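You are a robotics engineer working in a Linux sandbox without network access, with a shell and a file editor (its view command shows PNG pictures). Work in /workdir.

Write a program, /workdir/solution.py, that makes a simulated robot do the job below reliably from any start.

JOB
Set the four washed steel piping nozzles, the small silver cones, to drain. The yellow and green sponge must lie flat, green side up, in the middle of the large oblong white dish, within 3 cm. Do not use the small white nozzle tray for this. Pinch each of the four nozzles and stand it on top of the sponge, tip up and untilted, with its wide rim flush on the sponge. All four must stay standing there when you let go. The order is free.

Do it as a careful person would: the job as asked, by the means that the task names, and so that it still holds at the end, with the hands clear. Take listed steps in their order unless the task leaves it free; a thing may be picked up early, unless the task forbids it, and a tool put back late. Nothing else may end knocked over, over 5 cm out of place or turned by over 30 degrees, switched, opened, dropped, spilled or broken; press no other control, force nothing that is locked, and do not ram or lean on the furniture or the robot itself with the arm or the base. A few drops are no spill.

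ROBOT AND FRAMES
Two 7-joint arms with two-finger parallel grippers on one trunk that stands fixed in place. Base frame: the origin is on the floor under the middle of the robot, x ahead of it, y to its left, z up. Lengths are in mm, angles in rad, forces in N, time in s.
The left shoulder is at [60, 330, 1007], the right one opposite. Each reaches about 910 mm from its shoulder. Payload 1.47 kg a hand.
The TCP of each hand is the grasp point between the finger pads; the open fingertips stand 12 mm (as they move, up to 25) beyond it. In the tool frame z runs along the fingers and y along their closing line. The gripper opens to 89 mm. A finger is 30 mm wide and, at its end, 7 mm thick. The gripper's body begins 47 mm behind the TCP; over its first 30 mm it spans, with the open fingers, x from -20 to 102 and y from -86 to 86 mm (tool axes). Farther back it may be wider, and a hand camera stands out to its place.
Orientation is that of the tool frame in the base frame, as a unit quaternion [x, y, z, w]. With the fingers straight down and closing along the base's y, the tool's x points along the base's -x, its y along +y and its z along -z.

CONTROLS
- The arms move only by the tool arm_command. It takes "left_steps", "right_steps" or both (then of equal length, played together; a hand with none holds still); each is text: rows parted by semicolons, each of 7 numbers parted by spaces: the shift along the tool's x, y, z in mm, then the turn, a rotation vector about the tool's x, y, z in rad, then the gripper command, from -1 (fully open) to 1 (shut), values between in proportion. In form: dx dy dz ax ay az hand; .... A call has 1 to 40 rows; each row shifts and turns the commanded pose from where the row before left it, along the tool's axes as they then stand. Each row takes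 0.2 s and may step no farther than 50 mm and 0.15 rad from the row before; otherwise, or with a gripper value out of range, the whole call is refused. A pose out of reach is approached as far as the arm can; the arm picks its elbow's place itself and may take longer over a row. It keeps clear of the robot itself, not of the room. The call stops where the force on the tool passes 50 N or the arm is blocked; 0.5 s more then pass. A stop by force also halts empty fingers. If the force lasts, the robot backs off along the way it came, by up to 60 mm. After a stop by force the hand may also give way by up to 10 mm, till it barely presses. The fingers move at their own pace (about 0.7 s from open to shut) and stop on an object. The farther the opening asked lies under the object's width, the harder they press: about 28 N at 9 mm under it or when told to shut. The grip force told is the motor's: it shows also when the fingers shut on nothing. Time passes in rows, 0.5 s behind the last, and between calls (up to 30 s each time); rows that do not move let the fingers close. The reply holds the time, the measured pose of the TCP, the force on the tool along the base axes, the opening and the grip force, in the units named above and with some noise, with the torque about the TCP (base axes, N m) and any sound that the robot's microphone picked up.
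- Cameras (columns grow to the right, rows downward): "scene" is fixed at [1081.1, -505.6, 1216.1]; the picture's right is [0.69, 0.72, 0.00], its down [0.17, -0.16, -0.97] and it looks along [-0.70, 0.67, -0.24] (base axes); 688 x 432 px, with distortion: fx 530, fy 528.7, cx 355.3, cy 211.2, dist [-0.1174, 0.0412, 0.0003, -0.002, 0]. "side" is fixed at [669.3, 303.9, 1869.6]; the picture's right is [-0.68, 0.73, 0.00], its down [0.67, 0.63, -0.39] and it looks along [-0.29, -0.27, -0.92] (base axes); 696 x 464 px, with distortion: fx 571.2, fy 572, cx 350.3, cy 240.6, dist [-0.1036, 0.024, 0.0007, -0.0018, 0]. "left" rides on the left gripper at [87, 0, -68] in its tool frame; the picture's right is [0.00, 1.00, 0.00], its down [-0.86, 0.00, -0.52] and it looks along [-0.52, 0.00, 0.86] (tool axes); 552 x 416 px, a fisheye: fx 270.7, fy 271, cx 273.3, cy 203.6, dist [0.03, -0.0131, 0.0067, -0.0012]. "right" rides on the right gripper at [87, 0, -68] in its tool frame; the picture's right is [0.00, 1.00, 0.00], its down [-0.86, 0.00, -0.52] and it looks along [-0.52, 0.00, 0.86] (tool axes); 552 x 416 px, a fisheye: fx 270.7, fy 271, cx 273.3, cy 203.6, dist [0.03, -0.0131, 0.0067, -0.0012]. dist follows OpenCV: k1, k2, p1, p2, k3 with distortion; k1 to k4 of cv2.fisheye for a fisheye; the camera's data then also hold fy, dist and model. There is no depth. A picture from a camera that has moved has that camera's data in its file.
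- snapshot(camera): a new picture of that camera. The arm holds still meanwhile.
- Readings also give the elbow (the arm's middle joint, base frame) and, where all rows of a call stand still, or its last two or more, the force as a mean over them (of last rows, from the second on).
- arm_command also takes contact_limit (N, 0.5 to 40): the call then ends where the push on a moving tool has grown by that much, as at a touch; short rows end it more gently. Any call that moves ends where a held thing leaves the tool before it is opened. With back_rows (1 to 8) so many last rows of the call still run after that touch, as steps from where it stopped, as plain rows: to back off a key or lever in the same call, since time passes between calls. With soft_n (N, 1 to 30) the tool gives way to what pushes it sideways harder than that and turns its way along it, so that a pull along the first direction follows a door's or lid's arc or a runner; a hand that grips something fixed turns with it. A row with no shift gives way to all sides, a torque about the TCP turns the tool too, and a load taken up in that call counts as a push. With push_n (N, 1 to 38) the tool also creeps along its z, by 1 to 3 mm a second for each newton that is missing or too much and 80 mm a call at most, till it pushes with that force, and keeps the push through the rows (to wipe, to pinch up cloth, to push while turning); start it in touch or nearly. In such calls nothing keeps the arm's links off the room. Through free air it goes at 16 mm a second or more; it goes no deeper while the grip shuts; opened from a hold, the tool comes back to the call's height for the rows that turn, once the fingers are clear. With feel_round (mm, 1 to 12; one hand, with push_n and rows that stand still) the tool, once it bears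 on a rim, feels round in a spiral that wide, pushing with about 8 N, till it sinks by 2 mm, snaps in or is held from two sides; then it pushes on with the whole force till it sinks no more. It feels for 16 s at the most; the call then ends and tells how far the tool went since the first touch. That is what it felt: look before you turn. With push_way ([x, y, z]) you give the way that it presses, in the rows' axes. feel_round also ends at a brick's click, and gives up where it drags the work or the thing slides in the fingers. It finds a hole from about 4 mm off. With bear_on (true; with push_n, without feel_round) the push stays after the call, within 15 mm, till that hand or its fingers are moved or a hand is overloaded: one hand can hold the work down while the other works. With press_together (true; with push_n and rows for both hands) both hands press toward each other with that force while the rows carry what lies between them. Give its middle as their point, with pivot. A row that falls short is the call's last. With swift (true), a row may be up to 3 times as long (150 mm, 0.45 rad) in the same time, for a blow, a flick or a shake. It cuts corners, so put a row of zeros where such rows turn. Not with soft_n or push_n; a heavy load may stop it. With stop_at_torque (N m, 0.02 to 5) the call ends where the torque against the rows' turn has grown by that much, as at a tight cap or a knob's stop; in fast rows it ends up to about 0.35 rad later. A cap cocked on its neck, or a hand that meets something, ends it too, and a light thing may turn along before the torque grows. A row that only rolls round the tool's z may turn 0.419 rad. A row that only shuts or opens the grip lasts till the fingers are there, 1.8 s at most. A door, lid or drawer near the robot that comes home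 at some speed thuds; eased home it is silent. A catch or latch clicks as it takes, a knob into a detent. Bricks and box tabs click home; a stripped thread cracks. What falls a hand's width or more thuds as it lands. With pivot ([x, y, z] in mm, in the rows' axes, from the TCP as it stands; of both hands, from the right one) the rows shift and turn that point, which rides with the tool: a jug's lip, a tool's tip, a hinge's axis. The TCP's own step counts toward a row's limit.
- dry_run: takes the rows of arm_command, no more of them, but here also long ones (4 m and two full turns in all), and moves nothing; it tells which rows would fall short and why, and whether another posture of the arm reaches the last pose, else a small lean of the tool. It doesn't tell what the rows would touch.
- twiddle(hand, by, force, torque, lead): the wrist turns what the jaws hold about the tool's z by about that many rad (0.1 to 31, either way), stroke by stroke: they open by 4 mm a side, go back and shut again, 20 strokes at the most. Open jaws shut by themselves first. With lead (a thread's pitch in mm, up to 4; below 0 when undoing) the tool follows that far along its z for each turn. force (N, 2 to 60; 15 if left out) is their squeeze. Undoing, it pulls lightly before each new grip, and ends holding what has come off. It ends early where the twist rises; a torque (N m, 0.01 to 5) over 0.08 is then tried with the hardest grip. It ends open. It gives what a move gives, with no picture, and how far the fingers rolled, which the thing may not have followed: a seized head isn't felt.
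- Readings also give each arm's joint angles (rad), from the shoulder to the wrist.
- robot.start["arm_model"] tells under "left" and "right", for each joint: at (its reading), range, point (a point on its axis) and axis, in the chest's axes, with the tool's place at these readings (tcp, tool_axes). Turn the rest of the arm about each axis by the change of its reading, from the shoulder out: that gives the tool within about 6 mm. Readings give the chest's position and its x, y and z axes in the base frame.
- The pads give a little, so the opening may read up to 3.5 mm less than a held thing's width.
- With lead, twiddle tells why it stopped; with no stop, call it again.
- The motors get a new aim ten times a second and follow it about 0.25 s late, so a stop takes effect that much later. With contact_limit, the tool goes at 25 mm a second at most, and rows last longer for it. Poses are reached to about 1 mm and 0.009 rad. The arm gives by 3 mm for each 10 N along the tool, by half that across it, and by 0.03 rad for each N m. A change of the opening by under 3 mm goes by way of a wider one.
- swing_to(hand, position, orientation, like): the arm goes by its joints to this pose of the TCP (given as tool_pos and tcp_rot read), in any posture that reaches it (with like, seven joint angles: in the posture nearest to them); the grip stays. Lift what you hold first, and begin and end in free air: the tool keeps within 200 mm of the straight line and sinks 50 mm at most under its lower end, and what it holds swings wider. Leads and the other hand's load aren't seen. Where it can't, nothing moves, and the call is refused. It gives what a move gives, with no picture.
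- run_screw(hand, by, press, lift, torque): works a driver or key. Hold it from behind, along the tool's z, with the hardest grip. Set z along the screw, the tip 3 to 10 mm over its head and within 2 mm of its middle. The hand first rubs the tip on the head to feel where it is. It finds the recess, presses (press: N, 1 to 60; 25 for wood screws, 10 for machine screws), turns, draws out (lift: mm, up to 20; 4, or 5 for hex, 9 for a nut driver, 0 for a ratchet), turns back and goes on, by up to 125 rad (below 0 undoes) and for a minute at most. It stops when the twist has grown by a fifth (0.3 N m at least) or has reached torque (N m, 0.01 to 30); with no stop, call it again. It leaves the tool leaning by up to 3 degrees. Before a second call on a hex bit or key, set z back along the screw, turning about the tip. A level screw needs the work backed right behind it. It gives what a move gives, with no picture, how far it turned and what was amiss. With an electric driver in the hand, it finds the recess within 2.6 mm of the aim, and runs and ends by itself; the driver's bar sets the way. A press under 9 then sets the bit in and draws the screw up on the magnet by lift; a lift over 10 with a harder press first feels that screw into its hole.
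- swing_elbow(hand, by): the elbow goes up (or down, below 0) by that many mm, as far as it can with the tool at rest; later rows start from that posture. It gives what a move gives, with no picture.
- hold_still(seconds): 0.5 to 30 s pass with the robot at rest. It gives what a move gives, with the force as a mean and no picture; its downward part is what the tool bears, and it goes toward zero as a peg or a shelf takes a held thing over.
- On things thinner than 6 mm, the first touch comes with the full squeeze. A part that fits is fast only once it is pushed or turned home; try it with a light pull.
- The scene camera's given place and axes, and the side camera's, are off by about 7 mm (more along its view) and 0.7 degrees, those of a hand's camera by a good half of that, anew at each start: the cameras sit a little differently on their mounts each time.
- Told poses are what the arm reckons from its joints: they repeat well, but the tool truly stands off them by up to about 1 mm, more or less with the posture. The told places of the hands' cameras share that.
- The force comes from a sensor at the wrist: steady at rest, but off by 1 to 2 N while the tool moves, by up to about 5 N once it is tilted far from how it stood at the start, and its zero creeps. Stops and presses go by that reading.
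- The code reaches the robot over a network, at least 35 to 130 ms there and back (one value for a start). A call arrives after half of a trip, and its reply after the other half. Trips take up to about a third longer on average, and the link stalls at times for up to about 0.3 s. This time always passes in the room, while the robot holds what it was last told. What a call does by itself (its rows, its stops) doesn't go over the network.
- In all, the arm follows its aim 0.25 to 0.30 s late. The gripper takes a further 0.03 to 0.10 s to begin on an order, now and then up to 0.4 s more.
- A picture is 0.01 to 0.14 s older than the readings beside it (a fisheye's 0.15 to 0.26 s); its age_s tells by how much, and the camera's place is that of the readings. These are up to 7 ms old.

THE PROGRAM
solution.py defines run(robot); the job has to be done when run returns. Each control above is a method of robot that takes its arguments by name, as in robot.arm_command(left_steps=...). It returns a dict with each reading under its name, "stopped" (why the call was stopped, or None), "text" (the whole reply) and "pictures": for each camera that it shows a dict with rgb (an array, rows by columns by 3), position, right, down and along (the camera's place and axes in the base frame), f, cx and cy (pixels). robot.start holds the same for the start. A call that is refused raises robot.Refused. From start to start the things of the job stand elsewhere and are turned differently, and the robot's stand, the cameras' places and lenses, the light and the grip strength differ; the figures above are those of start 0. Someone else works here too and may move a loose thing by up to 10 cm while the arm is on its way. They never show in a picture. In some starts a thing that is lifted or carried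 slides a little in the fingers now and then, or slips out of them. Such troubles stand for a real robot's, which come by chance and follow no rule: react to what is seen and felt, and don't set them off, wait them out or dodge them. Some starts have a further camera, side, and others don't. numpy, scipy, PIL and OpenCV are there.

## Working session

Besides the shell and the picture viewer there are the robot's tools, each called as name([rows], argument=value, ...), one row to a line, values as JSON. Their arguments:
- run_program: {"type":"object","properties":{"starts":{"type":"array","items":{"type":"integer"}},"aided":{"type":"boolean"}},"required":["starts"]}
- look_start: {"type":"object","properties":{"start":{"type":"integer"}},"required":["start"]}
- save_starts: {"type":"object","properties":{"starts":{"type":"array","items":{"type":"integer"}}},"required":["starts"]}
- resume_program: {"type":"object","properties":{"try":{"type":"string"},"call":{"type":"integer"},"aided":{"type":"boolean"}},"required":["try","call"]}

Start 0 reads:
time_s: 0.0
left_tool_pos: [344.9, 185.3, 1208.9]
left_tcp_rot: [0.0, 1.0, 0.0, 0.0]
left_ft_force: [0.0, 0.0, 0.0]
left_ft_torque: [0.0, 0.0, 0.0]
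left_opening: 88.7
left_gripper_force: 0.0
left_joint angles: [1.007, -0.452, -0.347, 1.731, -0.155, 1.836, -2.491]
left_elbow: [30.0, 410.0, 1292.0]
right_tool_pos: [375.9, -108.9, 1227.5]
right_tcp_rot: [0.0, 1.0, 0.0, 0.0]
right_ft_force: [0.0, 0.0, 0.0]
right_ft_torque: [0.0, 0.0, 0.0]
right_opening: 88.7
right_gripper_force: 0.1
right_joint angles: [0.721, -0.171, -0.091, 1.459, -0.017, 1.852, -2.515]
right_elbow: [64.0, -333.0, 1304.9]
chest position: [-0.0, 0.0, 1006.9]
chest axes: [[1.0, 0.0, 0.0], [0.0, 1.0, 0.0], [0.0, 0.0, 1.0]]
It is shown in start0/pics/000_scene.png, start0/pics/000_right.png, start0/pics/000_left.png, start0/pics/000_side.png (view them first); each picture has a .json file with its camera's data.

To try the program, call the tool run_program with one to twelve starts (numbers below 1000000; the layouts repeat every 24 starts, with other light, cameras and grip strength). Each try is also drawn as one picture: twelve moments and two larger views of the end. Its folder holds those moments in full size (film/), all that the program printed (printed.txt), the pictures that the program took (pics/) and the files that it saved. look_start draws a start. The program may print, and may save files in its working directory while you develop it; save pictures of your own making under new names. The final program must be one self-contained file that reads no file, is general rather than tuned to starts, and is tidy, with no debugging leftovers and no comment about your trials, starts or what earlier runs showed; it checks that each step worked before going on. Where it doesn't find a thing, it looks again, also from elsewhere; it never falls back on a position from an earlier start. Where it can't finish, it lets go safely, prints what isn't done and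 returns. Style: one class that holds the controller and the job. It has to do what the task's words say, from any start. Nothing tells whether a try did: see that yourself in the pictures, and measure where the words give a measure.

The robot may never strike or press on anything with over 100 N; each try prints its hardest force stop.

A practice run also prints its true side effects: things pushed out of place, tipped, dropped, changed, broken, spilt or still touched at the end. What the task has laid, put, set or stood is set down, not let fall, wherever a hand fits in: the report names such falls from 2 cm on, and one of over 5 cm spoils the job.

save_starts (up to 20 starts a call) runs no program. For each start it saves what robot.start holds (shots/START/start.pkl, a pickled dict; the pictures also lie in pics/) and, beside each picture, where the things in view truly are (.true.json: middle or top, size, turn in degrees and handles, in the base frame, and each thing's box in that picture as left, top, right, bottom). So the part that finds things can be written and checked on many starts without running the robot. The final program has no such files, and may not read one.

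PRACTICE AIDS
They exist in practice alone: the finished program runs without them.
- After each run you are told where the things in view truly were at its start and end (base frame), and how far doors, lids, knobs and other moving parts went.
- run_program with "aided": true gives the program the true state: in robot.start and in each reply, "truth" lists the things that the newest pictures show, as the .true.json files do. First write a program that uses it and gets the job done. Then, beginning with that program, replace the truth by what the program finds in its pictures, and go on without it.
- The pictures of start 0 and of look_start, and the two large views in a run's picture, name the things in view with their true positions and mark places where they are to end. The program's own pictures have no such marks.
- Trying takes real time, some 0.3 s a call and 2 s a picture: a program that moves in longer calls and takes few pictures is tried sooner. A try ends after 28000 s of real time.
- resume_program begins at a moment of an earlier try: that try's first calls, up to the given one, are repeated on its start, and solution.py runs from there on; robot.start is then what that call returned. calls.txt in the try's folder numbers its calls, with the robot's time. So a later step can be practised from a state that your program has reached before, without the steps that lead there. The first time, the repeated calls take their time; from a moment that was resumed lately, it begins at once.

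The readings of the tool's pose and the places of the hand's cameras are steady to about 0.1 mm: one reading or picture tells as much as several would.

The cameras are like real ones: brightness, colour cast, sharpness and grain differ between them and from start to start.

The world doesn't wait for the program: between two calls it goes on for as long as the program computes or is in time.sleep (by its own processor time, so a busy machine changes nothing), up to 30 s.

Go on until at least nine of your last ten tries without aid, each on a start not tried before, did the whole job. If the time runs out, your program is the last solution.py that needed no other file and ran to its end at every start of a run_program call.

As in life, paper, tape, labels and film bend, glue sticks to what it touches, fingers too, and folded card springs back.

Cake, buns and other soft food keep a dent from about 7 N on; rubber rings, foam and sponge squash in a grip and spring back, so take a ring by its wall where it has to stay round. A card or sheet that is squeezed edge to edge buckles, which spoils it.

```bash
cd /workdir; ls -laR . | head -50; cat start0/pics/*.json; nproc; python3 -c "import cv2,scipy,numpy;print(cv2.__version__,scipy.__version__,numpy.__version__)"
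```

```text
.:
total 16
drwxr-xr-x  4 agent agent 4096 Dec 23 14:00 .
drwxr-xr-x 22 root  root  4096 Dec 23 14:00 ..
drwxr-xr-x  2 agent agent 4096 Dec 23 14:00 pics
drwxr-xr-x  3 agent agent 4096 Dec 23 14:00 start0

./pics:
total 8
drwxr-xr-x 2 agent agent 4096 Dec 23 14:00 .
drwxr-xr-x 4 agent agent 4096 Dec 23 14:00 ..

./start0:
total 12
drwxr-xr-x 3 agent agent 4096 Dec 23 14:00 .
drwxr-xr-x 4 agent agent 4096 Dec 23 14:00 ..
drwxr-xr-x 2 agent agent 4096 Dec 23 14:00 pics

./start0/pics:
total 1576
drwxr-xr-x 2 agent agent   4096 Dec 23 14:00 .
drwxr-xr-x 3 agent agent   4096 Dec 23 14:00 ..
-rw-r--r-- 1 agent agent    270 Jan  1  1970 000_left.json
-rw-r--r-- 1 agent agent 345779 Jan  1  1970 000_left.png
-rw-r--r-- 1 agent agent    270 Jan  1  1970 000_right.json
-rw-r--r-- 1 agent agent 333896 Jan  1  1970 000_right.png
-rw-r--r-- 1 agent agent    275 Jan  1  1970 000_scene.json
-rw-r--r-- 1 agent agent 391980 Jan  1  1970 000_scene.png
-rw-r--r-- 1 agent agent    272 Jan  1  1970 000_side.json
-rw-r--r-- 1 agent agent 508385 Jan  1  1970 000_side.png
{"position": [259.0, 184.6, 1277.3], "right": [-0.0006, 1.0, -0.0013], "down": [0.8566, 0.0012, 0.5159], "along": [0.5159, -0.0008, -0.8566], "f": 270.7, "cx": 273.3, "cy": 203.6, "fy": 271.0, "dist": [0.03, -0.0131, 0.0067, -0.0012], "model": "fisheye", "age_s": 0.195}{"position": [289.8, -109.0, 1295.0], "right": [-0.0002, 1.0, -0.0024], "down": [0.8564, 0.0014, 0.5163], "along": [0.5163, -0.0019, -0.8564], "f": 270.7, "cx": 273.3, "cy": 203.6, "fy": 271.0, "dist": [0.03, -0.0131, 0.0067, -0.0012], "model": "fisheye", "age_s": 0.19}{"position": [1081.1, -505.6, 1216.1], "right": [0.6892, 0.7246, 0.0], "down": [0.1712, -0.1628, -0.9717], "along": [-0.7041, 0.6697, -0.2362], "f": 530.0, "cx": 355.3, "cy": 211.2,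 "fy": 528.7, "dist": [-0.1174, 0.0412, 0.0003, -0.002, 0], "model": "radial", "age_s": 0.085}{"position": [669.3, 303.9, 1869.6], "right": [-0.6816, 0.7318, 0.0], "down": [0.6738, 0.6276, -0.39], "along": [-0.2854, -0.2658, -0.9208], "f": 571.2, "cx": 350.3, "cy": 240.6, "fy": 572.0, "dist": [-0.1036, 0.024, 0.0007, -0.0018, 0], "model": "radial", "age_s": 0.082}2
4.12.0 1.16.1 2.3.5
```

View /workdir/start0/pics/000_scene.png

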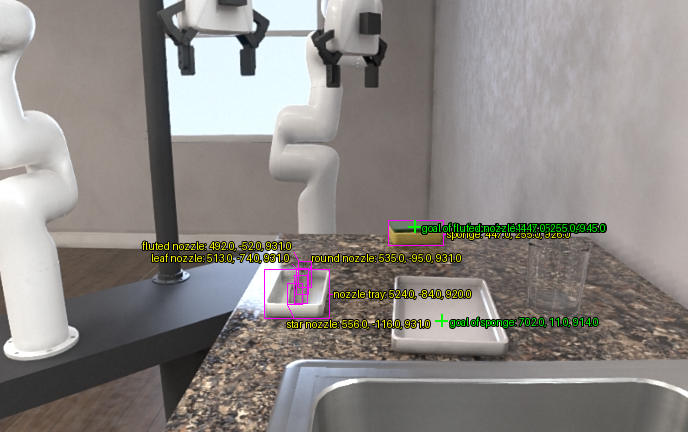

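View /workdir/start0/pics/000_right.png

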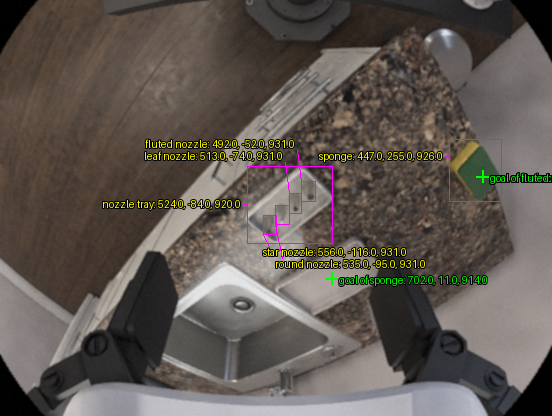

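View /workdir/start0/pics/000_left.png

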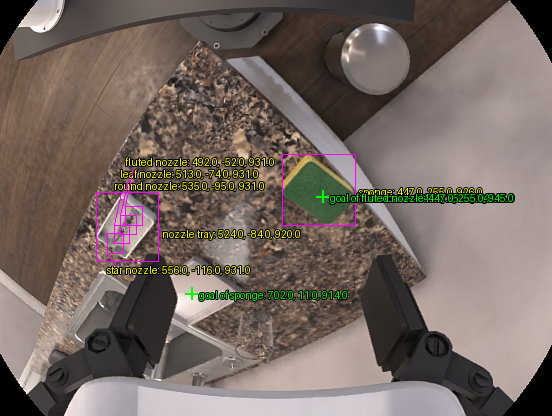

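View /workdir/start0/pics/000_side.png

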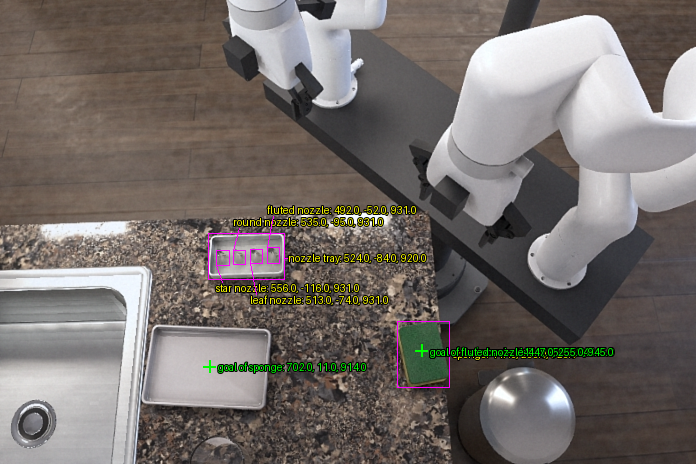

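save_starts(starts=[0,1,2,3,4,5,6,7,8,9,10,11,12,13,14,15,16,17,18,19])

```text
shots/0: start.pkl, pics/000_scene.true.json, pics/000_right.true.json, pics/000_left.true.json, pics/000_side.true.json
shots/1: start.pkl, pics/000_scene.true.json, pics/000_right.true.json, pics/000_left.true.json, pics/000_side.true.json
shots/2: start.pkl, pics/000_scene.true.json, pics/000_right.true.json, pics/000_left.true.json, pics/000_side.true.json
shots/3: start.pkl, pics/000_scene.true.json, pics/000_right.true.json, pics/000_left.true.json, pics/000_side.true.json
shots/4: start.pkl, pics/000_scene.true.json, pics/000_right.true.json, pics/000_left.true.json, pics/000_side.true.json
shots/5: start.pkl, pics/000_scene.true.json, pics/000_right.true.json, pics/000_left.true.json, pics/000_side.true.json
shots/6: start.pkl, pics/000_scene.true.json, pics/000_right.true.json, pics/000_left.true.json, pics/000_side.true.json
shots/7: start.pkl, pics/000_scene.true.json, pics/000_right.true.json, pics/000_left.true.json, pics/000_side.true.json
shots/8: start.pkl, pics/000_scene.true.json, pics/000_right.true.json, pics/000_left.true.json, pics/000_side.true.json
shots/9: start.pkl, pics/000_scene.true.json, pics/000_right.true.json, pics/000_left.true.json, pics/000_side.true.json
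shots/10: start.pkl, pics/000_scene.true.json, pics/000_right.true.json, pics/000_left.true.json, pics/000_side.true.json
shots/11: start.pkl, pics/000_scene.true.json, pics/000_right.true.json, pics/000_left.true.json, pics/000_side.true.json
shots/12: start.pkl, pics/000_scene.true.json, pics/000_right.true.json, pics/000_left.true.json, pics/000_side.true.json
shots/13: start.pkl, pics/000_scene.true.json, pics/000_right.true.json, pics/000_left.true.json, pics/000_side.true.json
shots/14: start.pkl, pics/000_scene.true.json, pics/000_right.true.json, pics/000_left.true.json, pics/000_side.true.json
shots/15: start.pkl, pics/000_scene.true.json, pics/000_right.true.json, pics/000_left.true.json, pics/000_side.true.json
shots/16: start.pkl, pics/000_scene.true.json, pics/000_right.true.json, pics/000_left.true.json, pics/000_side.true.json
shots/17: start.pkl, pics/000_scene.true.json, pics/000_right.true.json, pics/000_left.true.json, pics/000_side.true.json
shots/18: start.pkl, pics/000_scene.true.json, pics/000_right.true.json, pics/000_left.true.json, pics/000_side.true.json
shots/19: start.pkl, pics/000_scene.true.json, pics/000_right.true.json, pics/000_left.true.json, pics/000_side.true.json
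```

save_starts(starts=[20,21,22,23,24,25,26,27,28,29,30,31,32,33,34,35,36,37,38,39])

```text
shots/20: start.pkl, pics/000_scene.true.json, pics/000_right.true.json, pics/000_left.true.json, pics/000_side.true.json
shots/21: start.pkl, pics/000_scene.true.json, pics/000_right.true.json, pics/000_left.true.json, pics/000_side.true.json
shots/22: start.pkl, pics/000_scene.true.json, pics/000_right.true.json, pics/000_left.true.json, pics/000_side.true.json
shots/23: start.pkl, pics/000_scene.true.json, pics/000_right.true.json, pics/000_left.true.json, pics/000_side.true.json
shots/24: start.pkl, pics/000_scene.true.json, pics/000_right.true.json, pics/000_left.true.json, pics/000_side.true.json
shots/25: start.pkl, pics/000_scene.true.json, pics/000_right.true.json, pics/000_left.true.json, pics/000_side.true.json
shots/26: start.pkl, pics/000_scene.true.json, pics/000_right.true.json, pics/000_left.true.json, pics/000_side.true.json
shots/27: start.pkl, pics/000_scene.true.json, pics/000_right.true.json, pics/000_left.true.json, pics/000_side.true.json
shots/28: start.pkl, pics/000_scene.true.json, pics/000_right.true.json, pics/000_left.true.json, pics/000_side.true.json
shots/29: start.pkl, pics/000_scene.true.json, pics/000_right.true.json, pics/000_left.true.json, pics/000_side.true.json
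shots/30: start.pkl, pics/000_scene.true.json, pics/000_right.true.json, pics/000_left.true.json, pics/000_side.true.json
shots/31: start.pkl, pics/000_scene.true.json, pics/000_right.true.json, pics/000_left.true.json, pics/000_side.true.json
shots/32: start.pkl, pics/000_scene.true.json, pics/000_right.true.json, pics/000_left.true.json, pics/000_side.true.json
shots/33: start.pkl, pics/000_scene.true.json, pics/000_right.true.json, pics/000_left.true.json, pics/000_side.true.json
shots/34: start.pkl, pics/000_scene.true.json, pics/000_right.true.json, pics/000_left.true.json, pics/000_side.true.json
shots/35: start.pkl, pics/000_scene.true.json, pics/000_right.true.json, pics/000_left.true.json, pics/000_side.true.json
shots/36: start.pkl, pics/000_scene.true.json, pics/000_right.true.json, pics/000_left.true.json, pics/000_side.true.json
shots/37: start.pkl, pics/000_scene.true.json, pics/000_right.true.json, pics/000_left.true.json, pics/000_side.true.json
shots/38: start.pkl, pics/000_scene.true.json, pics/000_right.true.json, pics/000_left.true.json, pics/000_side.true.json
shots/39: start.pkl, pics/000_scene.true.json, pics/000_right.true.json, pics/000_left.true.json, pics/000_side.true.json
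```

```bash
cd /workdir; ls shots/0 shots/0/pics; cat shots/0/pics/000_side.true.json; echo; cat shots/0/pics/000_scene.true.json; echo; python3 -c "
import pickle
d=pickle.load(open('shots/0/start.pkl','rb'))
for k,v in d.items():
    if k=='pictures':
        for c,p in v.items(): print(c,{a:(b if a!='rgb' else b.shape) for a,b in p.items()})
    else: print(k,repr(v))
"
```

```text
shots/0:
pics
start.pkl

shots/0/pics:
000_left.json
000_left.png
000_left.true.json
000_right.json
000_right.png
000_right.true.json
000_scene.json
000_scene.png
000_scene.true.json
000_side.json
000_side.png
000_side.true.json
{"time_s": 0.0, "things": [{"name": "sponge", "centre": [447.0, 255.0, 926.0], "corners": [[396.0, 237.0, 913.0], [444.0, 201.0, 927.0], [498.0, 272.0, 939.0], [450.0, 308.0, 913.0]], "top_z": 942.0, "box": [397, 321, 449, 387]}, {"name": "coaster tray", "top": [702.0, 11.0, 914.0], "size": [192.0, 122.0], "yaw": 131.0}, {"name": "star nozzle", "centre": [556.0, -116.0, 931.0], "size": [22.0, 21.0, 34.0], "yaw": 135.0, "tilt": 0, "foot_top_z": [914.0, 948.0], "box": [216, 250, 229, 265]}, {"name": "round nozzle", "centre": [535.0, -95.0, 931.0], "size": [22.0, 21.0, 34.0], "yaw": 135.0, "tilt": 0, "foot_top_z": [914.0, 948.0], "box": [233, 250, 245, 264]}, {"name": "leaf nozzle", "centre": [513.0, -74.0, 931.0], "size": [22.0, 21.0, 34.0], "yaw": 135.0, "tilt": 0, "foot_top_z": [914.0, 948.0], "box": [250, 249, 262, 263]}, {"name": "fluted nozzle", "centre": [492.0, -52.0, 931.0], "size": [22.0, 21.0, 34.0], "yaw": 135.0, "tilt": 0, "foot_top_z": [914.0, 948.0], "box": [267, 247, 279, 263]}, {"name": "nozzle tray", "centre": [524.0, -84.0, 920.0], "size": [130.0, 75.0, 20.0], "yaw": 135.0, "tilt": 0, "foot_top_z": [910.0, 930.0], "box": [208, 233, 284, 279]}]}
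{"time_s": 0.0, "things": [{"name": "sponge", "centre": [447.0, 255.0, 926.0], "corners": [[396.0, 237.0, 913.0], [444.0, 201.0, 927.0], [498.0, 272.0, 939.0], [450.0, 308.0, 913.0]], "top_z": 942.0, "box": [388, 220, 443, 245]}, {"name": "coaster tray", "top": [702.0, 11.0, 914.0], "size": [192.0, 122.0], "yaw": 131.0}, {"name": "star nozzle", "centre": [556.0, -116.0, 931.0], "size": [22.0, 21.0, 34.0], "yaw": 135.0, "tilt": 0, "foot_top_z": [914.0, 948.0], "box": [287, 283, 302, 304]}, {"name": "round nozzle", "centre": [535.0, -95.0, 931.0], "size": [22.0, 21.0, 34.0], "yaw": 135.0, "tilt": 0, "foot_top_z": [914.0, 948.0], "box": [294, 275, 307, 303]}, {"name": "leaf nozzle", "centre": [513.0, -74.0, 931.0], "size": [22.0, 21.0, 34.0], "yaw": 135.0, "tilt": 0, "foot_top_z": [914.0, 948.0], "box": [296, 268, 308, 294]}, {"name": "fluted nozzle", "centre": [492.0, -52.0, 931.0], "size": [22.0, 21.0, 34.0], "yaw": 135.0, "tilt": 0, "foot_top_z": [914.0, 948.0], "box": [298, 261, 311, 287]}, {"name": "nozzle tray", "centre": [524.0, -84.0, 920.0], "size": [130.0, 75.0, 20.0], "yaw": 135.0, "tilt": 0, "foot_top_z": [910.0, 930.0], "box": [264, 269, 329, 318]}]}
stopped None
text 'time_s: 0.0\nleft_tool_pos: [344.9, 185.3, 1208.9]\nleft_tcp_rot: [0.0, 1.0, 0.0, 0.0]\nleft_ft_force: [0.0, 0.0, 0.0]\nleft_ft_torque: [0.0, 0.0, 0.0]\nleft_opening: 88.7\nleft_gripper_force: 0.0\nleft_joint angles: [1.007, -0.452, -0.347, 1.731, -0.155, 1.836, -2.491]\nleft_elbow: [30.0, 410.0, 1292.0]\nright_tool_pos: [375.9, -108.9, 1227.5]\nright_tcp_rot: [0.0, 1.0, 0.0, 0.0]\nright_ft_force: [0.0, 0.0, 0.0]\nright_ft_torque: [0.0, 0.0, 0.0]\nright_opening: 88.7\nright_gripper_force: 0.1\nright_joint angles: [0.721, -0.171, -0.091, 1.459, -0.017, 1.852, -2.515]\nright_elbow: [64.0, -333.0, 1304.9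]\nchest position: [-0.0, 0.0, 1006.9]\nchest axes: [[1.0, 0.0, 0.0], [0.0, 1.0, 0.0], [0.0, 0.0, 1.0]]'
time_s 0.0
left_tool_pos [344.9, 185.3, 1208.9]
left_tcp_rot [0.0, 1.0, 0.0, 0.0]
left_ft_force [0.0, 0.0, 0.0]
left_ft_torque [0.0, 0.0, 0.0]
left_opening 88.7
left_gripper_force 0.0
left_joint angles [1.007, -0.452, -0.347, 1.731, -0.155, 1.836, -2.491]
left_elbow [30.0, 410.0, 1292.0]
right_tool_pos [375.9, -108.9, 1227.5]
right_tcp_rot [0.0, 1.0, 0.0, 0.0]
right_ft_force [0.0, 0.0, 0.0]
right_ft_torque [0.0, 0.0, 0.0]
right_opening 88.7
right_gripper_force 0.1
right_joint angles [0.721, -0.171, -0.091, 1.459, -0.017, 1.852, -2.515]
right_elbow [64.0, -333.0, 1304.9]
chest position [-0.0, 0.0, 1006.9]
chest axes [[1.0, 0.0, 0.0], [0.0, 1.0, 0.0], [0.0, 0.0, 1.0]]
scene {'position': array([1081.1, -505.6, 1216.1]), 'right': array([0.6892, 0.7246, 0.    ]), 'down': array([ 0.1712, -0.1628, -0.9717]), 'along': array([-0.7041,  0.6697, -0.2362]), 'f': 530.0, 'cx': 355.3, 'cy': 211.2, 'fy': 528.7, 'dist': array([-0.1174,  0.0412,  0.0003, -0.002 ,  0.    ]), 'model': 'radial', 'age_s': 0.085, 'rgb': (432, 688, 3)}
right {'position': array([ 289.8, -109. , 1295. ]), 'right': array([-2.0e-04,  1.0e+00, -2.4e-03]), 'down': array([0.8564, 0.0014, 0.5163]), 'along': array([ 0.5163, -0.0019, -0.8564]), 'f': 270.7, 'cx': 273.3, 'cy': 203.6, 'fy': 271.0, 'dist': array([ 0.03  , -0.0131,  0.0067, -0.0012]), 'model': 'fisheye', 'age_s': 0.19, 'rgb': (416, 552, 3)}
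left {'position': array([ 259. ,  184.6, 1277.3]), 'right': array([-6.0e-04,  1.0e+00, -1.3e-03]), 'down': array([0.8566, 0.0012, 0.5159]), 'along': array([ 5.159e-01, -8.000e-04, -8.566e-01]), 'f': 270.7, 'cx': 273.3, 'cy': 203.6, 'fy': 271.0, 'dist': array([ 0.03  , -0.0131,  0.0067, -0.0012]), 'model': 'fisheye', 'age_s': 0.195, 'rgb': (416, 552, 3)}
side {'position': array([ 669.3,  303.9, 1869.6]), 'right': array([-0.6816,  0.7318,  0.    ]), 'down': array([ 0.6738,  0.6276, -0.39  ]), 'along': array([-0.2854, -0.2658, -0.9208]), 'f': 571.2, 'cx': 350.3, 'cy': 240.6, 'fy': 572.0, 'dist': array([-0.1036,  0.024 ,  0.0007, -0.0018,  0.    ]), 'model': 'radial', 'age_s': 0.082, 'rgb': (464, 696, 3)}
arm_model {'left': {'at': [1.00758, -0.45274, -0.34715, 1.73119, -0.15499, 1.83626, -2.48989], 'range': [[-3.05433, 3.05433], [-2.02458, 2.05949], [-3.05433, 3.05433], [-0.05236, 3.15905], [-3.05433, 3.05433], [-1.65806, 3.10669], [-3.05433, 3.05433]], 'point': [[60.0, 330.0, 0.0], [60.0, 330.0, 0.0], [-8.4, 438.4, 263.5], [30.4, 410.4, 285.1], [284.3, 231.5, 448.8], [284.3, 231.5, 448.8], [344.7, 185.4, 351.8]], 'axis': [[0.0, 0.0, -1.0], [0.8455, 0.5339, 0.0], [0.2336, -0.3699, -0.8992], [0.6318, 0.7607, -0.1488], [-0.7669, 0.5856, -0.2624], [0.6068, 0.7948, 0.0002], [-0.0002, -0.0002, 1.0]], 'slides': [False, False, False, False, False, False, False], 'tcp': [344.8, 185.4, 202.0], 'tool_axes': [[-1.0, 0.0003, -0.0002], [0.0003, 1.0, 0.0002], [0.0002, 0.0002, -1.0]]}, 'right': {'at': [0.72065, -0.17122, -0.09111, 1.45979, -0.0171, 1.85214, -2.51484], 'range': [[-3.05433, 3.05433], [-2.02458, 2.05949], [-3.05433, 3.05433], [-0.05236, 3.15905], [-3.05433, 3.05433], [-1.65806, 3.10669], [-3.05433, 3.05433]], 'point': [[60.0, -330.0, 0.0], [60.0, -330.0, 0.0], [22.5, -362.9,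 288.7], [64.4, -332.5, 297.6], [314.2, -153.3, 467.2], [314.2, -153.3, 467.2], [375.8, -108.8, 370.2]], 'axis': [[0.0, 0.0, 1.0], [-0.6599, 0.7513, 0.0], [-0.128, -0.1124, 0.9854], [-0.5898, 0.8074, 0.0155], [0.7782, 0.5632, 0.2778], [-0.5861, 0.8103, -0.0009], [0.0006, -0.0007, -1.0]], 'slides': [False, False, False, False, False, False, False], 'tcp': [375.9, -108.9, 220.4], 'tool_axes': [[-1.0, 0.0005, -0.0006], [0.0005, 1.0, -0.0007], [0.0006, -0.0007, -1.0]]}}
```

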